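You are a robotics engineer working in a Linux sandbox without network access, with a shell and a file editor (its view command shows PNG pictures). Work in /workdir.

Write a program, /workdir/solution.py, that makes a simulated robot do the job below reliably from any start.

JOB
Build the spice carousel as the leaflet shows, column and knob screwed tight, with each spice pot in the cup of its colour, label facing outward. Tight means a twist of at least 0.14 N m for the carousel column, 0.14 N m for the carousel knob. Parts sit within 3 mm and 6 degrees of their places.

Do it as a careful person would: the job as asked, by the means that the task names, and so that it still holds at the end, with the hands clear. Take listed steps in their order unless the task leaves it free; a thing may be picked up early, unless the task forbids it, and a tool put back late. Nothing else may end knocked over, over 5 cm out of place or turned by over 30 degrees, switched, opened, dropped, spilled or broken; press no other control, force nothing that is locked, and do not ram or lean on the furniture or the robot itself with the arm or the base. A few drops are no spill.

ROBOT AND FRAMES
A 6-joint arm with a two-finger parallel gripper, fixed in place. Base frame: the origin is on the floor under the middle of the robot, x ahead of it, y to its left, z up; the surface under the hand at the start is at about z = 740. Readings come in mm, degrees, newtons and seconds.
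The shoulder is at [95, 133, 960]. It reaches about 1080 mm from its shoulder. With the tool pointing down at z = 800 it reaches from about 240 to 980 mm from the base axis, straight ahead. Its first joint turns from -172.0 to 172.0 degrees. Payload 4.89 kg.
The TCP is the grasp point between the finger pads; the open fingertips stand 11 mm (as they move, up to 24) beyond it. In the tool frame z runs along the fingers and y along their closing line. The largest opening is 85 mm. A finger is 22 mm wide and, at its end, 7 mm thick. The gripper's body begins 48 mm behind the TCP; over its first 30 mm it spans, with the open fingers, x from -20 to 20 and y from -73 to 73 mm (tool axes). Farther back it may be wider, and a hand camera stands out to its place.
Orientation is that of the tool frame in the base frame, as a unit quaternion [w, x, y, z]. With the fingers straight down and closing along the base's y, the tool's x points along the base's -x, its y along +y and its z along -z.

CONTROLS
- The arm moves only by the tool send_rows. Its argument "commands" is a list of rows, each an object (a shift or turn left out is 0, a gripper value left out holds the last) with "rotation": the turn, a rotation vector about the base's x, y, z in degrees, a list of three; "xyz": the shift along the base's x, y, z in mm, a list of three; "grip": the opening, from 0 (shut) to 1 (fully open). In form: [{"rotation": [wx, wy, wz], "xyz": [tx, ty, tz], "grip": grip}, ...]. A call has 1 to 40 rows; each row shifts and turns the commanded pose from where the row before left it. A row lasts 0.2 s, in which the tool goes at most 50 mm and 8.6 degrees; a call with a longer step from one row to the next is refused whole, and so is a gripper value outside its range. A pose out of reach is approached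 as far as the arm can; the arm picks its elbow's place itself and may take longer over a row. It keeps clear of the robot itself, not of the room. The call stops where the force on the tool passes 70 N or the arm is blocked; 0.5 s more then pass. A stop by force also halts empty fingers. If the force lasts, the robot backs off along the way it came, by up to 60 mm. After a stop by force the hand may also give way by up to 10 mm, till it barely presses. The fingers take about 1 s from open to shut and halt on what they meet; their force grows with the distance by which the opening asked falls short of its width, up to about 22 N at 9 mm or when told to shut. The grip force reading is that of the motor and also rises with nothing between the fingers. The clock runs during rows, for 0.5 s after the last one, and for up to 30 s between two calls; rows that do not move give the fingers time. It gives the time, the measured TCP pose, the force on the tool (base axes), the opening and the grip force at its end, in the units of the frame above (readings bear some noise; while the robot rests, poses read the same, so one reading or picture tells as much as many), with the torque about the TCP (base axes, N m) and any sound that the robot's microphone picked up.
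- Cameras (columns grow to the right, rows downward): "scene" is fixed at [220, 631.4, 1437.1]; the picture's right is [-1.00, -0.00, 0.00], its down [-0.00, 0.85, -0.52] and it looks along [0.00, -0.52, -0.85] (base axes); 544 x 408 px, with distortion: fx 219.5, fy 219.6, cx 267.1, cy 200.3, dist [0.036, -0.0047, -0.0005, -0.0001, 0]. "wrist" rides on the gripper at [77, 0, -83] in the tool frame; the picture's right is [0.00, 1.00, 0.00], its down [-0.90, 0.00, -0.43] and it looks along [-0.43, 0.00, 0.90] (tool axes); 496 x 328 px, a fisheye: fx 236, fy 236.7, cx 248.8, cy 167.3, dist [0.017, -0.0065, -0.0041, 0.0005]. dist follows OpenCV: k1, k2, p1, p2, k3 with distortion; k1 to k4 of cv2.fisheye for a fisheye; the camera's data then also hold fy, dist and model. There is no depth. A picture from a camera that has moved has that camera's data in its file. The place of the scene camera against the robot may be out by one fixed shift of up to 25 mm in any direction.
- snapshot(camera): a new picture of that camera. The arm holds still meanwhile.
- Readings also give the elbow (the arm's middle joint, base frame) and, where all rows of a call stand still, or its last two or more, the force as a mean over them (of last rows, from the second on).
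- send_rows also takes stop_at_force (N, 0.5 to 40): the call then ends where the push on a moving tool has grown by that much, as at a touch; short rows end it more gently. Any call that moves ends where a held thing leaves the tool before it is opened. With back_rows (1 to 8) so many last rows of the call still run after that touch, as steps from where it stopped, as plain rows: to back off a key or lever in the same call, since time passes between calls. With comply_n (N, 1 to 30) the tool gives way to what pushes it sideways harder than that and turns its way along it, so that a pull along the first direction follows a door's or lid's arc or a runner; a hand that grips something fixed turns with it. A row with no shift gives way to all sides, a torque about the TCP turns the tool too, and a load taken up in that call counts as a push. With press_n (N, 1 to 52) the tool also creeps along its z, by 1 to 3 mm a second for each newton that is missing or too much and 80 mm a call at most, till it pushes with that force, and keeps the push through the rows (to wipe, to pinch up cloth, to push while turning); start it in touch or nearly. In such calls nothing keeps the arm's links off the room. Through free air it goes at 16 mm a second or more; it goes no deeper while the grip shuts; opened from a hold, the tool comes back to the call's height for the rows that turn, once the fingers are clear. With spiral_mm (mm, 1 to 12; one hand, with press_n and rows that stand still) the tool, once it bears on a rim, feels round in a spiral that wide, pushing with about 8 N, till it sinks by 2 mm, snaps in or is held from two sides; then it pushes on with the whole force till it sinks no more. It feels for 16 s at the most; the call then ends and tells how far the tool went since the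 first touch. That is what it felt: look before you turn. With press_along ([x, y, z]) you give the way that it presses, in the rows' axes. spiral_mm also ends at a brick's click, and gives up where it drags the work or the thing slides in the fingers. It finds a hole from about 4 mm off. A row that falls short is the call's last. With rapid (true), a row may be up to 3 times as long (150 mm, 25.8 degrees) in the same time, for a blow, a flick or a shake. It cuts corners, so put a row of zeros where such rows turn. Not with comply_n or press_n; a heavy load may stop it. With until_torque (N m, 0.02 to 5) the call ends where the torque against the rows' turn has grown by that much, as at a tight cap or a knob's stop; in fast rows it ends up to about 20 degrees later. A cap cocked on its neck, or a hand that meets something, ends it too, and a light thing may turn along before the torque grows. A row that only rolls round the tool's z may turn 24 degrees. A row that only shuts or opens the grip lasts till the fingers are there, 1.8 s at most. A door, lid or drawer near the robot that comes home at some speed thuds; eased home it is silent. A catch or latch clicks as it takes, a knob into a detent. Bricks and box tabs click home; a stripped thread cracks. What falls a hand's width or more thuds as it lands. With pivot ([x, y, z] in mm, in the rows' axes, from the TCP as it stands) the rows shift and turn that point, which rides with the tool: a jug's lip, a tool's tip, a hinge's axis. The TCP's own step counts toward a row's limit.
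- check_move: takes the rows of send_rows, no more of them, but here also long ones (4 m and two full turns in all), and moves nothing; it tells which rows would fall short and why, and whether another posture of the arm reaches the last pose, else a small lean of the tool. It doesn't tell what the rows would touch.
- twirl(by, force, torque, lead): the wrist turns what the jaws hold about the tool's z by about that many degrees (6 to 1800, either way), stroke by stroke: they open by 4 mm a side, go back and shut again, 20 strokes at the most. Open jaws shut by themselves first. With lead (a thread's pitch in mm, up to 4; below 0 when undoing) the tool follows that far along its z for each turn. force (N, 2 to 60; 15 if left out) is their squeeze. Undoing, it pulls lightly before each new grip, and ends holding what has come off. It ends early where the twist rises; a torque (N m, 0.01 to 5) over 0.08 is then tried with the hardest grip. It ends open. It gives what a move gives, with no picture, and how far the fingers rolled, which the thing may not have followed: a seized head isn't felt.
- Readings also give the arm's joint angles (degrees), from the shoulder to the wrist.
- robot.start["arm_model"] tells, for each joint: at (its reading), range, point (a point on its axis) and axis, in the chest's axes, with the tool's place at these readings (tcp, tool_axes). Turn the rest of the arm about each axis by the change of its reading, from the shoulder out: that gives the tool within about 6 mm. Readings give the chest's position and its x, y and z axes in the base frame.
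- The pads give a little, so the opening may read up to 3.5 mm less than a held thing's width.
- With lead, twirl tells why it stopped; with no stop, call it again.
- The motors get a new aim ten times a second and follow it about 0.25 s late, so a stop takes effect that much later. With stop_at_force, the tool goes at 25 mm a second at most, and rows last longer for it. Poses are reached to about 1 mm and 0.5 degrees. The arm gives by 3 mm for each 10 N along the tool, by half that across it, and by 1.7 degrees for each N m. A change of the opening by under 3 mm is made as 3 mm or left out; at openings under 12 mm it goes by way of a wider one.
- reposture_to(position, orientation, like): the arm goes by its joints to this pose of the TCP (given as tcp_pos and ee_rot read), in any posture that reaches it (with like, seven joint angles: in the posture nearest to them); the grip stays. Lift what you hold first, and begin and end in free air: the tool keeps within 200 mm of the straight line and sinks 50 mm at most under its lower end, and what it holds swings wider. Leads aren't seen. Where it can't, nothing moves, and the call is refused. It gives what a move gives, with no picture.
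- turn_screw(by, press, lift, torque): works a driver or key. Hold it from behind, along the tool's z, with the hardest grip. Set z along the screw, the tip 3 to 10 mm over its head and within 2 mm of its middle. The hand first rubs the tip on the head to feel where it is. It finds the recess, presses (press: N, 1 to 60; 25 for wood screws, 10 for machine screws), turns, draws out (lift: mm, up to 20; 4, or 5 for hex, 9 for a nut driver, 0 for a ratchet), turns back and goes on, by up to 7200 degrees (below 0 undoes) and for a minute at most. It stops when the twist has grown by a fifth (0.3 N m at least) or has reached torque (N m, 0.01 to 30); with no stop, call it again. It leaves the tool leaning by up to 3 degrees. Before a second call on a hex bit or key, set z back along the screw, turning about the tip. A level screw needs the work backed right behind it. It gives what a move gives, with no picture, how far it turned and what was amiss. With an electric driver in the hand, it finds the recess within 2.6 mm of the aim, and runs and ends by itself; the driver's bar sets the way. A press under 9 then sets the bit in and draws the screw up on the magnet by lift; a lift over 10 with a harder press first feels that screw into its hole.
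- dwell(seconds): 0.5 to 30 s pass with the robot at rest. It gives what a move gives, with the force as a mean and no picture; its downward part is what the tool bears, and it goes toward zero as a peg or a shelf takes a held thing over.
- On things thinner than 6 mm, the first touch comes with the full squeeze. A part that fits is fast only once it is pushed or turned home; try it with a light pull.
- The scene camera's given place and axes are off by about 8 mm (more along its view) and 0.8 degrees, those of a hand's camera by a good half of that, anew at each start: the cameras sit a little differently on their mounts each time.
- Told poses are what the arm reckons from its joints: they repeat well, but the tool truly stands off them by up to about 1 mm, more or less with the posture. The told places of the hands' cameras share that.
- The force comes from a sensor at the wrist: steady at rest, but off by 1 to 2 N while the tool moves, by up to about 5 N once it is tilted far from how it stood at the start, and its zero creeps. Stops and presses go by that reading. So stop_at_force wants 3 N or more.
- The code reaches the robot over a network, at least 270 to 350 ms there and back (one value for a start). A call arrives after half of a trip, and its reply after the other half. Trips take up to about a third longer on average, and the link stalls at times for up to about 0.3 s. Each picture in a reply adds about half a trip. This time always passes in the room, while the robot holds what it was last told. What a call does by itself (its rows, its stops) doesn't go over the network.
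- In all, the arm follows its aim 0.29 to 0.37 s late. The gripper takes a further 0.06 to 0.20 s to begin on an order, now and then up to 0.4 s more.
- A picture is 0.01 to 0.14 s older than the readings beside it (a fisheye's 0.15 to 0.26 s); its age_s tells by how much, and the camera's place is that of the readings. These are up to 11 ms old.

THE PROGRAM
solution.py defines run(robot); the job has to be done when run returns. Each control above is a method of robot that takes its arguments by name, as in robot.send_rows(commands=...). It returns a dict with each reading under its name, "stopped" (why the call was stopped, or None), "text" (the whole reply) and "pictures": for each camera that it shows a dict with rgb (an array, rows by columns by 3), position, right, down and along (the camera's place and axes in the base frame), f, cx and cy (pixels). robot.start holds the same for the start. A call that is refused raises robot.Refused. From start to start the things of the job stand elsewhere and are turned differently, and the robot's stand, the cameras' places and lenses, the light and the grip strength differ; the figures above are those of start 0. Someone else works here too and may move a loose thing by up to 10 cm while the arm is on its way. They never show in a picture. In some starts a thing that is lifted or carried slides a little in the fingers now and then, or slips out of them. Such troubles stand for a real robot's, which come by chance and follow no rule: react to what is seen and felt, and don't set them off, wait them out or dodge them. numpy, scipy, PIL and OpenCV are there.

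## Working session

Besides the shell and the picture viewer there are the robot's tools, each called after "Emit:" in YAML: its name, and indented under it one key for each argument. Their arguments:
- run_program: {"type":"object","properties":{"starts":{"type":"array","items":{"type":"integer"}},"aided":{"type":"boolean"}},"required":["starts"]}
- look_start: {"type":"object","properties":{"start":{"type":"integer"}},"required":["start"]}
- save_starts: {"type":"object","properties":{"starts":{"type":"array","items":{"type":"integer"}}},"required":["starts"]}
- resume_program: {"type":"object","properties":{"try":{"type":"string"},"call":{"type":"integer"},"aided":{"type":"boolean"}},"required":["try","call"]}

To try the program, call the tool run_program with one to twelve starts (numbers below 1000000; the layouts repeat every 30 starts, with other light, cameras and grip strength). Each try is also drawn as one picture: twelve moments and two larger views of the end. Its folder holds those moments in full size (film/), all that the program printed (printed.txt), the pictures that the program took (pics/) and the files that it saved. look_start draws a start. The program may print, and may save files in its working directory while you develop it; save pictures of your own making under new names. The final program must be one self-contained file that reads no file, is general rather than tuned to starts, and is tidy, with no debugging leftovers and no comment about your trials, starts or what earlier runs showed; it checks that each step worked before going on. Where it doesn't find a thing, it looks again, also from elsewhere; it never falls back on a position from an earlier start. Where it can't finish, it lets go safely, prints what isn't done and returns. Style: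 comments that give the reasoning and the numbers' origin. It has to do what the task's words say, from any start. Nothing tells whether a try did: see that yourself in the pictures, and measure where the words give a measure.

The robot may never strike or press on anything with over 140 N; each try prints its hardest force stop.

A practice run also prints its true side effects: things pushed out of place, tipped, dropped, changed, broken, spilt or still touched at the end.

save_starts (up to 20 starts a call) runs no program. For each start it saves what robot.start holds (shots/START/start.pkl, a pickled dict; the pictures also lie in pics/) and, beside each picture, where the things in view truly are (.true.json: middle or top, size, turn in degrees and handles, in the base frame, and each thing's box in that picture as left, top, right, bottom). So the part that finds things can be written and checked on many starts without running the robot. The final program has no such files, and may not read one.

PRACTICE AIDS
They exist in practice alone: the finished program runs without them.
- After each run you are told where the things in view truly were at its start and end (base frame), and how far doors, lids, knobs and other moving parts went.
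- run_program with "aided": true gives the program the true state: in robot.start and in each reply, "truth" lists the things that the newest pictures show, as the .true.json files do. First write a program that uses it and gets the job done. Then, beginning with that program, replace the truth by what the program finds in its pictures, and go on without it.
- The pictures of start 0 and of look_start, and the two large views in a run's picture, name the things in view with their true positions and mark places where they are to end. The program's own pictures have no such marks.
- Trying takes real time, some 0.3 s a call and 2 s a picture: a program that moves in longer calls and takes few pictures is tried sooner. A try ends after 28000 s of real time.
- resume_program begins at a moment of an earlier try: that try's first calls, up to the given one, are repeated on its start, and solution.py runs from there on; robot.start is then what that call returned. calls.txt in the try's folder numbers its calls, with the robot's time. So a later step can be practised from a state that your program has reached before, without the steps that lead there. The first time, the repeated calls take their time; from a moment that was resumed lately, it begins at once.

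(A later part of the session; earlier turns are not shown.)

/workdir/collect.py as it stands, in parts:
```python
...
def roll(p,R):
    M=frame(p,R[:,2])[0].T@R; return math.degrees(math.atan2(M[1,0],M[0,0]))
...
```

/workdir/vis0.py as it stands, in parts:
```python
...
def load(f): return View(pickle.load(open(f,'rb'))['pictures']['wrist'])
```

View /workdir/v/a.png

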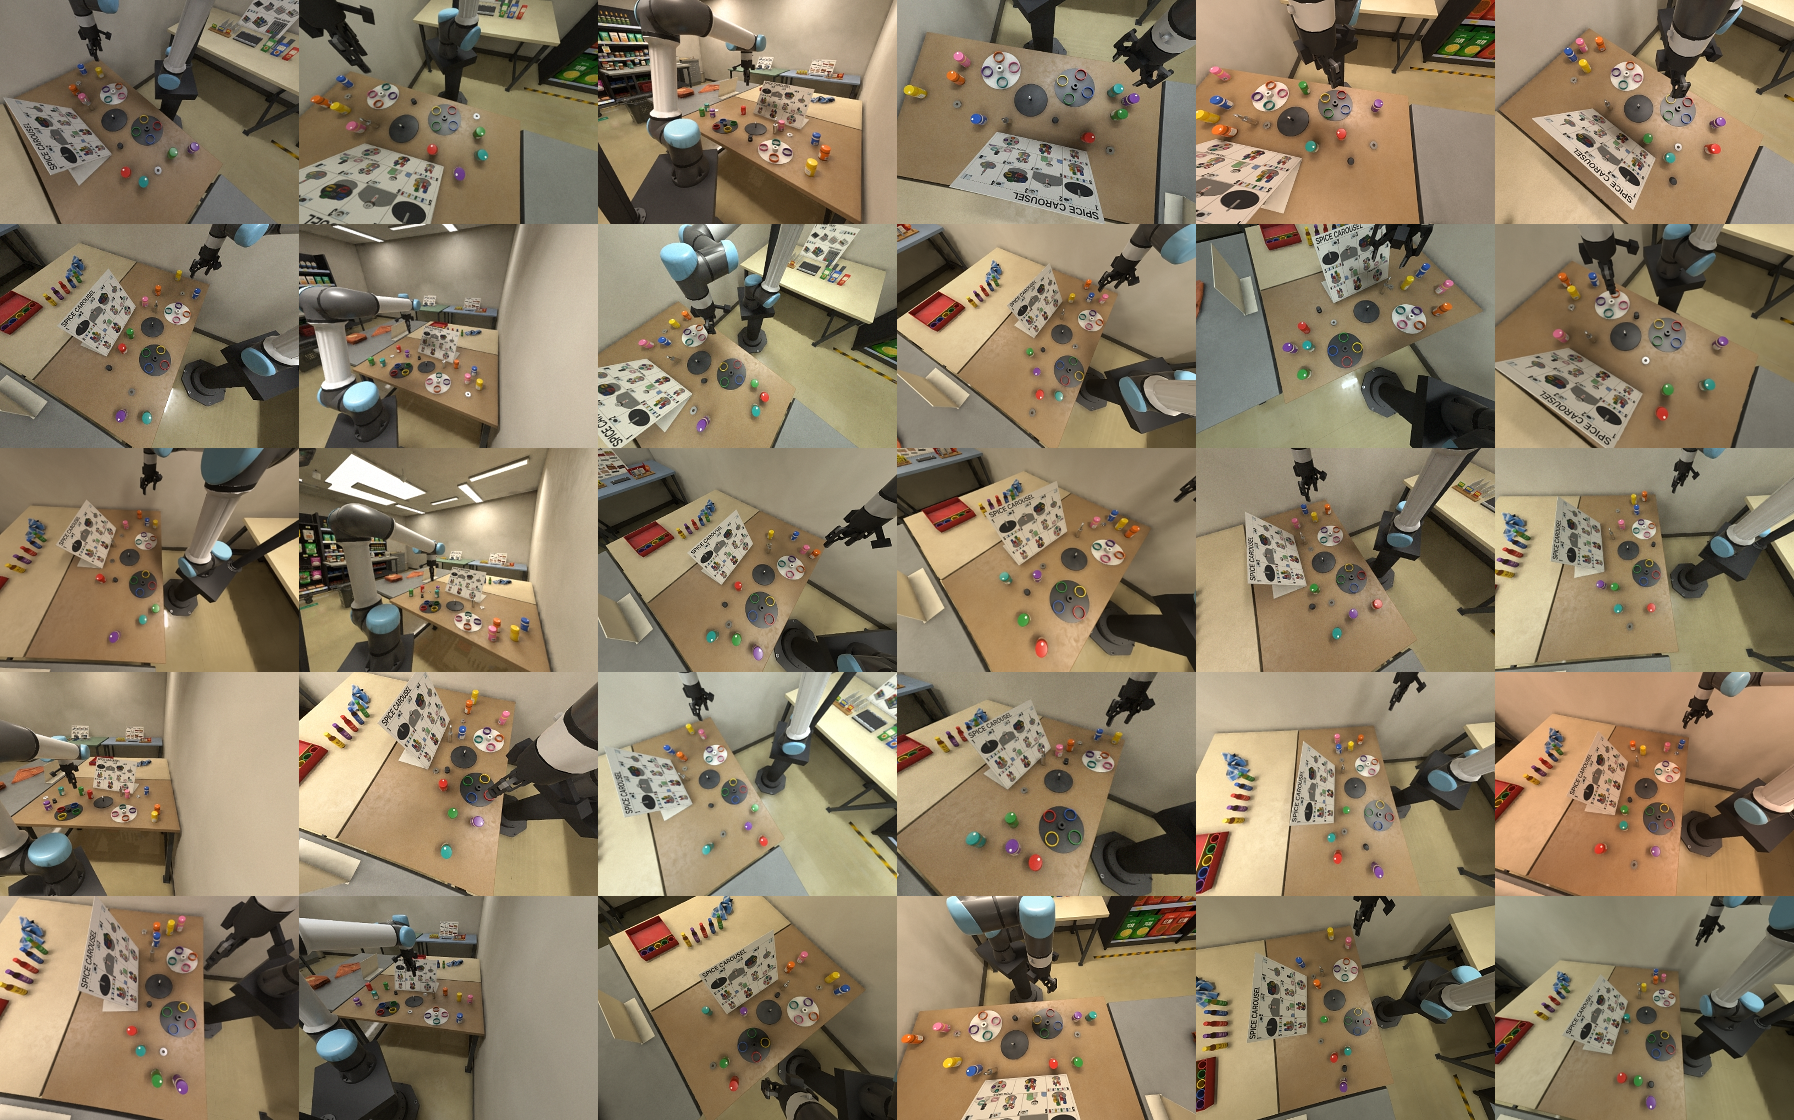

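```bash
cd /workdir && cat > solution.py <<'EOF'
import numpy as np, math
from scipy.spatial.transform import Rotation as Rot
def Rz(a): return Rot.from_euler('z',a,degrees=True).as_matrix()
def ori(yaw,pitch=0): return Rz(yaw)@Rot.from_euler('y',-pitch,degrees=True).as_matrix()@np.diag([-1.,1,-1])
def run(robot):
    p0=np.array(robot.start['tcp_pos']); R0=np.array(robot.start['arm_model']['tool_axes']).T
    first=True
    for pitch in (0,25,-25):
      for z in (790,900,1000,1060,1120):
        out=[]
        for az in (-15,15,45,75,105):
            P=lambda r,a=az:np.array([60+r*math.cos(math.radians(a)),r*math.sin(math.radians(a)),z])
            poses=[(P(620,az/2),ori(az/2,pitch))]+[(P(r),ori(az,pitch)) for r in range(620,200,-20)]
            rows=[];p,R=p0,R0
            for q,Q in poses:
                rows.append({'xyz':list(q-p),'rotation':list(Rot.from_matrix(Q@R.T).as_rotvec(degrees=True))}); p,R=q,Q
            r=robot.check_move(commands=rows)
            if first: print(r); first=False
            print(pitch,z,az,str(r.get('would fall short'))[:260])
EOF
```

```text
(no output)
```

Emit:
run_program:
  starts: [0]
  aided: true

```text
start 0: the program ran to its end; ended at 25 s after 75 calls; force stops 0; side effects: none; picture: runs/013_start0/film.png
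truly, at the start (base frame, mm): carousel base middle [421.0, 301.0, 773.0], turned -45.0 degrees; thrust bearing middle [156.0, 582.0, 744.0], turned -158.0 degrees; black carousel wheel middle [216.0, 362.0, 755.0], turned -72.0 degrees; chilli pot middle [308.0, 596.0, 777.0], turned 51.0 degrees; curry pot middle [584.0, -79.0, 777.0], turned -144.0 degrees; pepper pot middle [83.0, 505.0, 777.0], turned -100.0 degrees; salt pot middle [723.0, -108.0, 777.0], turned -9.0 degrees; thrust bearing middle [736.0, 3.0, 744.0], turned 130.0 degrees; white carousel wheel middle [458.0, 91.0, 755.0], turned -25.0 degrees; five spice pot middle [715.0, 100.0, 777.0], turned 100.0 degrees; garlic pot middle [-28.0, 475.0, 777.0], turned -55.0 degrees; cumin pot middle [226.0, 632.0, 777.0], turned -45.0 degrees; ginger pot middle [633.0, 172.0, 777.0], turned -158.0 degrees; carousel column middle [576.0, 227.0, 801.0], turned -23.0 degrees; carousel knob middle [360.0, 467.0, 758.0], turned -84.0 degrees
truly, at the end (base frame, mm): carousel base middle [421.0, 301.0, 773.0], turned -45.0 degrees; thrust bearing middle [156.0, 582.0, 744.0], turned -158.0 degrees; black carousel wheel middle [216.0, 362.0, 755.0], turned -72.0 degrees; chilli pot middle [308.0, 596.0, 777.0], turned 51.0 degrees; curry pot middle [584.0, -79.0, 777.0], turned -144.0 degrees; pepper pot middle [83.0, 505.0, 777.0], turned -100.0 degrees; salt pot middle [723.0, -108.0, 777.0], turned -9.0 degrees; thrust bearing middle [736.0, 3.0, 744.0], turned 130.0 degrees; white carousel wheel middle [458.0, 91.0, 755.0], turned -25.0 degrees; five spice pot middle [715.0, 100.0, 777.0], turned 100.0 degrees; garlic pot middle [-28.0, 475.0, 777.0], turned -55.0 degrees; cumin pot middle [226.0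, 632.0, 777.0], turned -45.0 degrees; ginger pot middle [633.0, 172.0, 777.0], turned -158.0 degrees; carousel column middle [576.0, 227.0, 801.0], turned -23.0 degrees; carousel knob middle [360.0, 467.0, 758.0], turned -84.0 degrees
] degrees about the base
25 1120 105 row 8, 9, 10, 11, 12, 13, 14, 15, 16, 17, 18, 19, 20, 21, 22 (row 8: the arm would meet the robot's body; short by 20.0 mm and 0.0 degrees; no clear posture reaches the last pose from here; it does with the tool turned by [-8.0, -12.0, -4.0] degrees about the 
-25 790 -15 None
-25 790 15 None
-25 790 45 None
-25 790 75 None
-25 790 105 None
-25 900 -15 None
-25 900 15 None
-25 900 45 None
-25 900 75 row 22 (row 22: the arm would meet the robot's body; short by 9.0 mm and 0.0 degrees; no clear posture reaches the last pose from here; it does with the tool turned by [-13.0, -7.0, 4.0] degrees about the base axes)
-25 900 105 row 21, 22 (row 21: the arm would meet the robot's body; short by 15.0 mm and 0.0 degrees; no clear posture reaches the last pose from here; it does with the tool turned by [-8.0, -12.0, 4.0] degrees about the base axes)
-25 1000 -15 None
-25 1000 15 None
-25 1000 45 None
-25 1000 75 row 20, 21, 22 (row 20: the arm would meet the robot's body; short by 14.0 mm and 0.0 degrees; no clear posture reaches the last pose from here; it does with the tool turned by [-14.0, 4.0, 0.0] degrees about the base axes)
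-25 1000 105 row 18, 19, 20, 21, 22 (row 18: the arm would meet the robot's body; short by 5.0 mm and 0.0 degrees; no clear posture reaches the last pose from here; it does with the tool turned by [-29.0, -8.0, 0.0] degrees about the base axes)
-25 1060 -15 None
-25 1060 15 None
-25 1060 45 None
-25 1060 75 row 19, 20, 21, 22 (row 19: the arm would meet the robot's body; short by 6.0 mm and 0.0 degrees; no clear posture reaches the last pose from here; it does with the tool turned by [-14.0, 4.0, 0.0] degrees about the base axes)
-25 1060 105 row 18, 19, 20, 21, 22 (row 18: the arm would meet the robot's body; short by 20.0 mm and 0.0 degrees; no clear posture reaches the last pose from here; it does with the tool turned by [-29.0, -8.0, 0.0] degrees about the base axes)
-25 1120 -15 None
-25 1120 15 None
-25 1120 45 None
-25 1120 75 row 19, 20, 21, 22 (row 19: the arm would meet the robot's body; short by 9.0 mm and 0.0 degrees; no clear posture reaches the last pose from here; it does with the tool turned by [-25.0, -13.0, 9.0] degrees about the base axes)
-25 1120 105 row 17, 18, 19, 20, 21, 22 (row 17: the arm would meet the robot's body; short by 4.0 mm and 0.0 degrees; no clear posture reaches the last pose from here; it does with the tool turned by [8.0, 12.0, -4.0] degrees about the base axes)
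```

```bash
cd /workdir && python3 - <<'EOF'
import re,math,numpy as np
for l in open('runs/013_start0/printed.txt'):
    m=re.match(r'(-?\d+) (\d+) (-?\d+) (.*)',l)
    if not m: print(l[:600]); continue
    p,z,az=map(int,m.groups()[:3]); t=m.group(4)
    if t=='None': continue
    k=re.search(r'\(row (\d+): ([^;]*); short by ([\d.]+)',t)
    row=int(k.group(1)); r=620-20*(row-2)+float(k.group(3))
    # elbow
    zt=np.array([math.sin(math.radians(p))*math.cos(math.radians(az)),math.sin(math.radians(p))*math.sin(math.radians(az)),-math.cos(math.radians(p))])
    P=np.array([60+r*math.cos(math.radians(az)),r*math.sin(math.radians(az)),z])
    w=P-242*zt-[60,0,960]; j=math.atan2(w[1],w[0])-math.asin(134/math.hypot(w[0],w[1])); n=np.array([-math.sin(j),math.cos(j),0]); f=np.array([math.cos(j),math.sin(j),0])
    u=np.cross(n,zt);u/=np.linalg.norm(u); q=w+100*u-134*n; D=np.linalg.norm(q); el=math.atan2(q[2],q@f)
    a=math.acos((425**2+D*D-392**2)/(2*425*D)); j2=90-math.degrees(el+a)
    print(p,z,az,r,k.group(2),'J1 %.0f J2 %.1f'%(math.degrees(j),j2))
EOF
```

```text
{'stopped': None, 'text': "would fall short: row 20, 21, 22 (row 20: the arm would meet the robot's body; short by 8.0 mm and 0.0 degrees; another posture of the arm reaches the last pose)", 'would fall short': "row 20, 21, 22 (row 20: the arm would meet the robot's body; short by 8.0 mm and 0.0 degrees; another posture of the arm reaches the last pose)", 'truth': [{'name': 'carousel base', 'centre': [421.0, 301.0, 773.0], 'size': [160.0, 160.0, 66.0], 'yaw': -45.0, 'tilt': 0, 'foot_top_z': [740.0, 806.0]}, {'name': 'thrust bearing', 'centre': [156.0, 582.0, 744.0], 'size': [36.0, 34.0, 9.0], 
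0 790 -15 268.0 the arm would meet the robot's body J1 -45 J2 -5.8
0 790 15 268.0 the arm would meet the robot's body J1 -15 J2 -5.8
0 790 45 267.0 the arm would meet the robot's body J1 15 J2 -6.0
0 790 75 268.0 the arm would meet the robot's body J1 45 J2 -5.8
0 790 105 268.0 the arm would meet the robot's body J1 75 J2 -5.8
0 900 75 328.0 the arm would meet the robot's body J1 51 J2 -16.6
0 900 105 354.0 the arm would meet the robot's body J1 83 J2 -11.8
0 1000 75 379.0 the arm would meet the robot's body J1 54 J2 -15.9
0 1000 105 410.0 the arm would meet the robot's body J1 86 J2 -10.9
0 1060 75 394.0 the arm would meet the robot's body J1 55 J2 -15.8
0 1060 105 427.0 the arm would meet the robot's body J1 87 J2 -10.7
0 1120 75 400.0 the arm would meet the robot's body J1 55 J2 -15.7
0 1120 105 435.0 the arm would meet the robot's body J1 87 J2 -10.6
25 790 -15 381.0 the arm would meet the robot's body J1 -44 J2 18.5
25 790 15 381.0 the arm would meet the robot's body J1 -14 J2 18.5
25 790 45 381.0 the arm would meet the robot's body J1 16 J2 18.5
25 790 75 381.0 the arm would meet the robot's body J1 46 J2 18.5
25 790 105 381.0 the arm would meet the robot's body J1 76 J2 18.5
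25 900 -15 330.0 the arm would meet the robot's body J1 -51 J2 -31.1
25 900 15 330.0 the arm would meet the robot's body J1 -21 J2 -31.1
25 900 45 330.0 the arm would meet the robot's body J1 9 J2 -31.1
25 900 75 371.0 the arm would meet the robot's body J1 45 J2 -18.1
25 900 105 390.0 the arm would meet the robot's body J1 77 J2 -13.5
25 1000 -15 245.0 the arm would meet the robot's body J1 -85 J2 -76.7
25 1000 15 245.0 the arm would meet the robot's body J1 -55 J2 -76.7
25 1000 45 244.0 the arm would meet the robot's body J1 -26 J2 -77.3
25 1000 75 446.0 the arm would meet the robot's body J1 52 J2 -16.3
25 1000 105 474.0 the arm would meet the robot's body J1 84 J2 -11.4
25 1060 -15 237.0 the arm can't take that pose from this posture J1 -99 J2 -76.5
25 1060 15 237.0 the arm can't take that pose from this posture J1 -69 J2 -76.5Traceback (most recent call last):
  File "<stdin>", line 12, in <module>
ValueError: math domain error
```

```bash
cd /workdir && python3 - <<'EOF'
import json,pickle,cv2,numpy as np
u=np.array([-.7071,.7071]); v=np.array([.7071,.7071])
im=np.full((700,1500,3),255,np.uint8); im2=im.copy()
for s in range(30):
    t=json.load(open(f'shots/{s}/pics/000_scene.true.json'))['things']+json.load(open(f'shots/{s}/pics/000_wrist.true.json'))['things']
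    d=pickle.load(open(f'shots/{s}/start.pkl','rb'))
    B=[np.array(x['centre'][:2]) for x in t if x['name']=='carousel base'][0]
    for I,o,y0 in ((im,np.array([60,0]),950),(im2,B,400)):
        P=lambda c:(int(750-(np.array(c[:2])-o)@u),int(y0-(np.array(c[:2])-o)@v))
        for x in t:
            n=x['name']
            if n=='leaflet':
                b=cv2.boxPoints((tuple(x['centre'][:2]),(420,193),x['yaw'])); cv2.polylines(I,[np.array([P(p) for p in b])],True,(0,0,0))
            else: cv2.circle(I,P(x['centre']),4,(0,0,255) if 'pot' in n else (255,0,0) if 'wheel' in n or 'base' in n else (0,150,0),-1)
        cv2.drawMarker(I,P(d['tcp_pos']),(0,0,0),0,8)
    print(s,d['tcp_pos'],d['joint angles'][0],d['joint angles'][1],d['joint angles'][6])
for I in (im,im2):
    for k in range(0,1500,100): cv2.line(I,(k+50,0),(k+50,700),(220,220,220))
    for k in range(0,700,100): cv2.line(I,(0,k+(50 if I is im else 0)),(1500,k+(50 if I is im else 0)),(220,220,220))
cv2.imwrite('v/a.png',cv2.resize(np.vstack([im,im2]),None,fx=.7,fy=.7,interpolation=cv2.INTER_AREA))
EOF
```

```text
0 [495.5, 23.5, 1002.2] -14.9 -7.1 -14.9
1 [498.9, 264.2, 1055.8] 15.9 1.7 15.9
2 [369.9, 489.5, 1055.5] 44.3 10.9 44.2
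3 [119.3, 632.7, 1019.8] 72.5 19.5 72.5
4 [288.9, 434.6, 1012.6] 46.4 0.4 46.3
5 [286.8, 444.8, 1076.5] 47.5 -0.7 47.4
6 [565.6, 159.5, 989.1] 2.9 6.9 2.9
7 [323.8, 524.4, 1062.4] 50.1 11.7 50.1
8 [316.9, 338.1, 1032.8] 34.4 -10.2 34.4
9 [554.8, 78.6, 1044.6] -6.5 0.4 -6.5
10 [432.0, 471.6, 1035.6] 38.8 14.3 38.9
11 [390.7, 272.1, 1067.6] 21.1 -10.7 21.1
12 [643.8, -49.9, 1061.4] -18.1 11.5 -18.1
13 [285.5, 402.1, 1023.8] 43.8 -4.4 43.8
14 [499.5, 78.6, 1078.4] -7.3 -8.3 -7.3
15 [547.7, -12.6, 989.6] -17.4 1.1 -17.4
16 [565.6, 112.5, 1056.0] -2.4 2.4 -2.4
17 [538.3, -25.9, 983.7] -19.4 0.2 -19.4
18 [262.5, 437.4, 1004.3] 49.0 -0.5 48.9
19 [212.5, 447.3, 1009.8] 54.7 -2.1 54.7
20 [630.5, 129.3, 1009.3] -0.5 13.2 -0.4
21 [523.6, 199.5, 996.5] 7.9 3.1 7.9
22 [558.2, -47.9, 1043.2] -21.0 0.5 -21.0
23 [622.4, 46.4, 1003.7] -9.0 10.7 -9.0
24 [289.5, 335.0, 995.7] 36.4 -11.3 36.3
25 [505.7, 270.1, 1080.7] 16.3 2.2 16.3
26 [113.8, 493.5, 997.5] 68.1 1.9 68.1
27 [177.2, 449.4, 1006.8] 58.7 -3.1 58.6
28 [580.0, 64.3, 1057.0] -7.8 3.3 -7.8
29 [508.9, -173.4, 1085.6] -37.3 -3.5 -37.3
```

View /workdir/v/a.png

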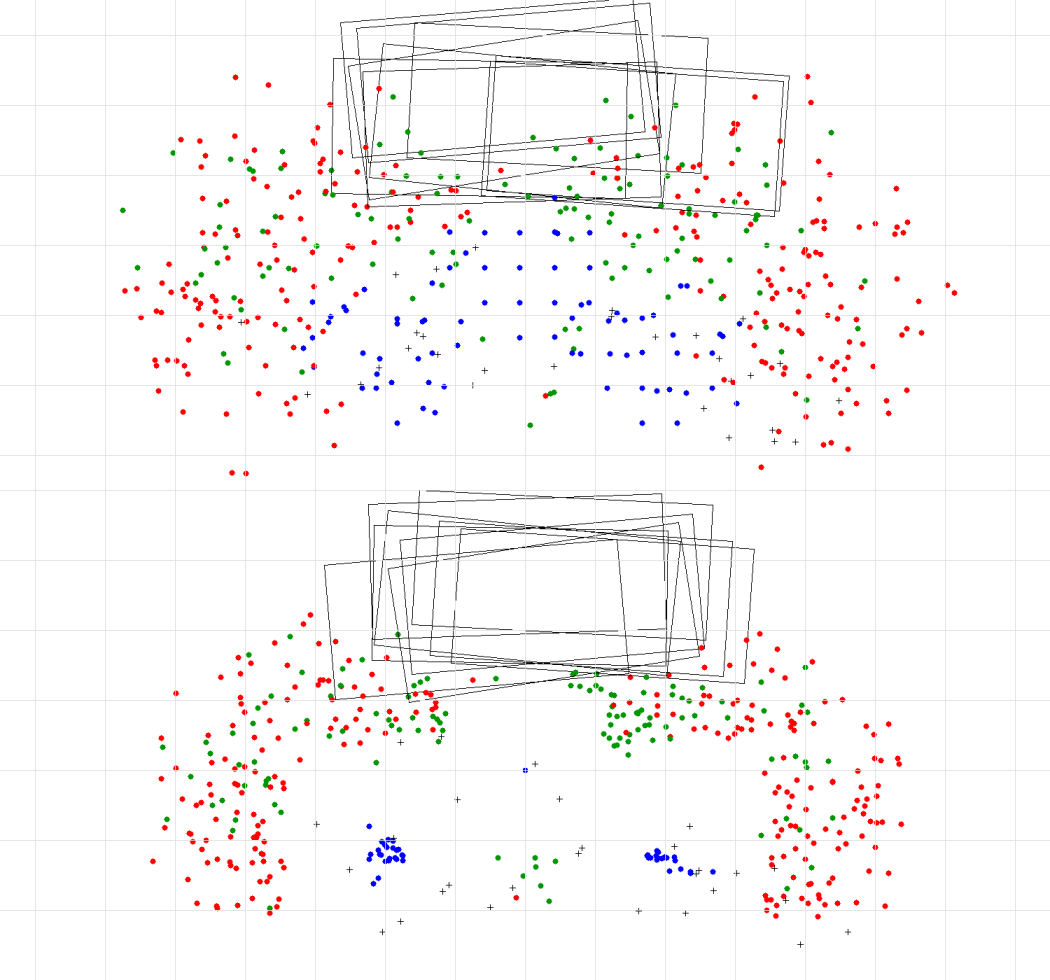

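```bash
cd /workdir
cat > src/a_head.py <<'EOF'
"""Builds the spice carousel with one arm and its wrist camera.

The order is the leaflet's: bearing, black wheel, column, lower pots, bearing,
white wheel, knob, upper pots.  Every part is modelled as a few cylinders.  The
one model serves to measure the part (its outline is fitted to the edges in the
pictures) and to keep the hand clear of it.  Each part is looked at just before
it is taken, again in the hand, and once more in its place.

Units are mm, degrees, newtons and pixels.  A pose is a 4 x 4 matrix.
"""
import itertools
import math

import cv2
import numpy as np
from scipy.optimize import linear_sum_assignment
from scipy.spatial.transform import Rotation

UP = np.array([0.0, 0.0, 1.0])


class Trouble(Exception):
    """A step went wrong in a way that another look and another attempt may mend."""


# ---------------------------------------------------------------- geometry

def norm(v):
    return np.linalg.norm(v, axis=-1)


def unit(v):
    return v / (norm(v)[..., None] + 1e-12)


def wrap(angle):
    return (angle + 180) % 360 - 180


def bearing_of(v):
    """The compass angle of a vector, from the base's x towards its y."""
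    return np.degrees(np.arctan2(v[..., 1], v[..., 0]))


def heading(angle):
    a = np.radians(angle)
    return np.stack([np.cos(a), np.sin(a), 0 * a], -1)


def pose(position=(0, 0, 0), turn=(0, 0, 0)):
    T = np.eye(4)
    T[:3, :3] = Rotation.from_rotvec(turn, degrees=True).as_matrix()
    T[:3, 3] = position
    return T


def spun(angle):
    return pose(turn=(0, 0, angle))


def shifted(T, by):
    T = T.copy()
    T[..., :3, 3] += by
    return T


def inverse(T):
    return np.linalg.inv(T)


def apply(T, points):
    return points @ np.swapaxes(T[..., :3, :3], -1, -2) + (T[..., None, :3, 3] if T.ndim > 2 else T[:3, 3])


def turn_between(A, B):
    """The rotation vector about the base's axes that takes pose A to pose B."""
    return Rotation.from_matrix(B[..., :3, :3] @ np.swapaxes(A[..., :3, :3], -1, -2)).as_rotvec(degrees=True)


def tilt_of(T):
    return math.degrees(math.acos(np.clip(T[2, 2], -1, 1)))


def hand_pose(position, yaw, pitch=0):
    """Fingers down, camera on the side opposite to `yaw`; `pitch` leans the fingertips towards `yaw`."""
    return pose(position, (0, 0, yaw)) @ pose(turn=(0, 180 - pitch, 0))


EOF
cat > src/b_arm.py <<'EOF'
# ---------------------------------------------------------------- the arm

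# Link lengths, read from robot.start["arm_model"].
SHOULDER = np.array([60.0, 0.0, 960.0])
UPPER_ARM, FOREARM, SIDE_STEP, WRIST_STEP, TOOL_LENGTH = 425, 392, 134, 100, 242
FULL_OPENING = 85


def posture(position, tool_z):
    """The arm's shape for a tool position and direction (arrays of them, too).

    Returns the tool's axes with the last joint at zero, three points along the
    wrist, and whether the arm can stand so.
    """
    wrist = position - TOOL_LENGTH * tool_z
    w = wrist - SHOULDER
    radius = norm(w[..., :2])
    first = bearing_of(w) - np.degrees(np.arcsin(np.minimum(SIDE_STEP / radius, 1)))
    side = heading(first + 90)
    back = unit(np.cross(side, tool_z))
    knuckle = wrist + WRIST_STEP * back
    forearm_end = knuckle - SIDE_STEP * side
    span = forearm_end - SHOULDER
    stretch = norm(span)
    bend = (UPPER_ARM ** 2 + stretch ** 2 - FOREARM ** 2) / (2 * UPPER_ARM * stretch)
    second = 90 - np.degrees(np.arcsin(span[..., 2] / stretch) + np.arccos(np.minimum(bend, 1)))
    # check_move reports the robot's own body where the wrist comes within 280 mm of the first
    # axis, and where the upper arm leans back by over 10 to 18 degrees while turned to the left.
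    possible = ((stretch < UPPER_ARM + FOREARM - 8) & (radius > 290)
                & (second > np.interp(first, [20, 40, 85], [-28, -15, -8])))
    axes = np.stack([back, np.cross(tool_z, back), tool_z], -1)
    return axes, np.stack([wrist, knuckle, forearm_end], -2), possible


def last_joint(T):
    axes = posture(T[..., :3, 3], T[..., :3, 2])[0]
    return bearing_of(np.einsum('...ij,...i->...j', axes, T[..., :3, 0]))


def reachable(T):
    return posture(T[..., :3, 3], T[..., :3, 2])[2] & (abs(last_joint(T)) < 171)


def between(A, B, step, turn_step=7.0):
    """Poses from A (left out) to B on a straight line.

    The last joint is interpolated rather than the orientation, so the wrist
    never tries the way round that lies beyond its stop.
    """
    rolls = last_joint(A), last_joint(B)
    count = max(1, math.ceil(norm(B[:3, 3] - A[:3, 3]) / step))
    while True:
        s = np.linspace(0, 1, count + 1)[:, None]
        T = np.tile(np.eye(4), (count + 1, 1, 1))
        T[:, :3, 3] = A[:3, 3] + s * (B[:3, 3] - A[:3, 3])
        axes = posture(T[:, :3, 3], unit(A[:3, 2] + s * (B[:3, 2] - A[:3, 2])))[0]
        T[:, :3, :3] = axes @ Rotation.from_rotvec((rolls[0] + s * (rolls[1] - rolls[0])) * UP, degrees=True).as_matrix()
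        largest = norm(turn_between(T[:-1], T[1:])).max()
        if largest <= turn_step:
            return T[1:]
        count = max(count + 1, math.ceil(count * largest / turn_step))


class Arm:
    """Turns poses into rows, and keeps the newest readings."""

    def __init__(self, robot):
        self.robot = robot
        self.note(robot.start)

    def note(self, reading):
        """Takes in a reply.  The next rows start from the pose that it tells."""
        self.reading = reading
        self.pose = pose(reading['tcp_pos'])
        self.pose[:3, :3] = Rotation.from_quat(np.roll(reading['ee_rot'], -1)).as_matrix()
        self.aim = self.pose
        self.width = reading['width']
        return reading

    def send(self, rows, **options):
        return self.note(self.robot.send_rows(commands=rows, **options))

    def follow(self, corners, step=45, opening=None, **options):
        """Goes through the poses in straight lines.  Returns why it stopped short, or None."""
        rows, here = [], self.aim
        for corner in corners:
            for T in between(here, corner, step):
                rows.append({'xyz': (T[:3, 3] - here[:3, 3]).tolist(), 'rotation': turn_between(here, T).tolist()})
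                here = T
            rows.append({})     # a still row keeps the corner sharp and lets the arm settle
        if opening is not None:
            rows[0]['grip'] = opening / FULL_OPENING
        for first in range(0, len(rows), 40):
            reading = self.send(rows[first:first + 40], **options)
            if reading['stopped']:
                return reading['stopped']
            if 'out of reach' in reading['text']:
                return 'out of reach'
        # A move ends some 0.3 mm off at random, while the commanded pose stays true.  So a small
        # miss is mostly noise and only a share of it is booked as an error of the aim.
        miss, twist = self.pose[:3, 3] - here[:3, 3], turn_between(here, self.pose)
        if norm(miss) < 1.5 and norm(twist) < 1:
            self.aim = pose(here[:3, 3] + 0.3 * miss, 0.3 * twist) @ shifted(here, -here[:3, 3])
        return None

    def move(self, corners, **options):
        """A move through free air, which has to arrive."""
        stop = self.follow(corners, **options)
        if not stop and norm(self.pose[:3, 3] - corners[-1][:3, 3]) > 1.2:
            stop = self.follow(corners[-1:], **options)
        if stop:
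            raise Trouble(f'the arm stopped on its way ({stop})')

    def grip(self, opening):
        aim = self.aim
        self.send([{'grip': opening / FULL_OPENING}, {}])
        self.aim = aim


EOF
cat > collect_run.py <<'EOF'
import pickle
def run(robot):
    arm=Arm(robot); S=dict(n=0); T={}
    def snap(tag):
        r=robot.snapshot(camera='wrist'); S['n']+=1
        pickle.dump(dict(r,tcp_pos=arm.reading['tcp_pos'],width=arm.width,ee_rot=arm.reading['ee_rot']),open(f"snap_{S['n']:03d}_{tag}.pkl",'wb')); note(r)
    def note(r):
        for t in r['truth']: T[t['name']+(str(int(t['centre'][1]>t['centre'][0])) if 'bear' in t['name'] else '')]=t
    def go(P,**k):
        arm.move([P],**k); print(np.round(arm.pose[:3,3]-P[:3,3],1),np.round(turn_between(P,arm.pose),2),arm.reading['joint angles'][:2])
    def pull(P):
        r=unit(np.array([*(P[:2,3]-SHOULDER[:2]),0])); far=norm(P[:2,3]-SHOULDER[:2])>600
        while not reachable(P): P=shifted(P,-10*r if far else 10*r)
        return P
    note(robot.start)
    go(shifted(arm.pose,UP*(1060-arm.pose[2,3])))
    azs=(10,45,80) if bearing_of(arm.pose[:3,3]-SHOULDER)<45 else (80,45,10)
    if azs[0]==80: go(hand_pose(SHOULDER+heading(65)*520+UP*100,45))
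    for az in azs:
        go(hand_pose(SHOULDER+heading(az)*490+UP*100,az)); snap('first')
    B=np.array([*T['carousel base']['centre'][:2],740]); u=heading(135); v=heading(45)
    sg=1 if azs[0]==10 else -1
    for db,As in ((130,(370,130,-130,-370)),(-50,(-370,-130,130,370))):
        for a in As:
            go(pull(hand_pose(B+u*a*sg+v*db+UP*310,45))); snap('survey')
    go(pull(hand_pose(B-v*30+UP*310,45)))
    B=np.array([*T['carousel base']['centre'][:2],740])
    for yaw,pitch in ((-45,0),(135,0),(45,0),(45,25)):
        P=hand_pose(B+UP*20,yaw,pitch); P=shifted(P,-P[:3,2]*170)
        if reachable(P): go(P); snap('cal')
    go(hand_pose(B+UP*200,45))
    pots=[n for n in T if 'pot' in n]
    for n,z in (('carousel column',905),('carousel knob',850),('thrust bearing0',850),('thrust bearing1',850),(pots[0],860),(pots[3],860),('black carousel wheel',870)):
        c=np.array([*T[n]['centre'][:2],940])
        go(pull(hand_pose(B-v*50+UP*200,45))); P=pull(hand_pose(c,bearing_of(c-SHOULDER))); go(P); go(shifted(P,UP*(z-940))); snap(n.replace(' ','_')); go(P)
EOF
cat src/a_head.py src/b_arm.py collect_run.py > solution.py
```

```text
(no output)
```

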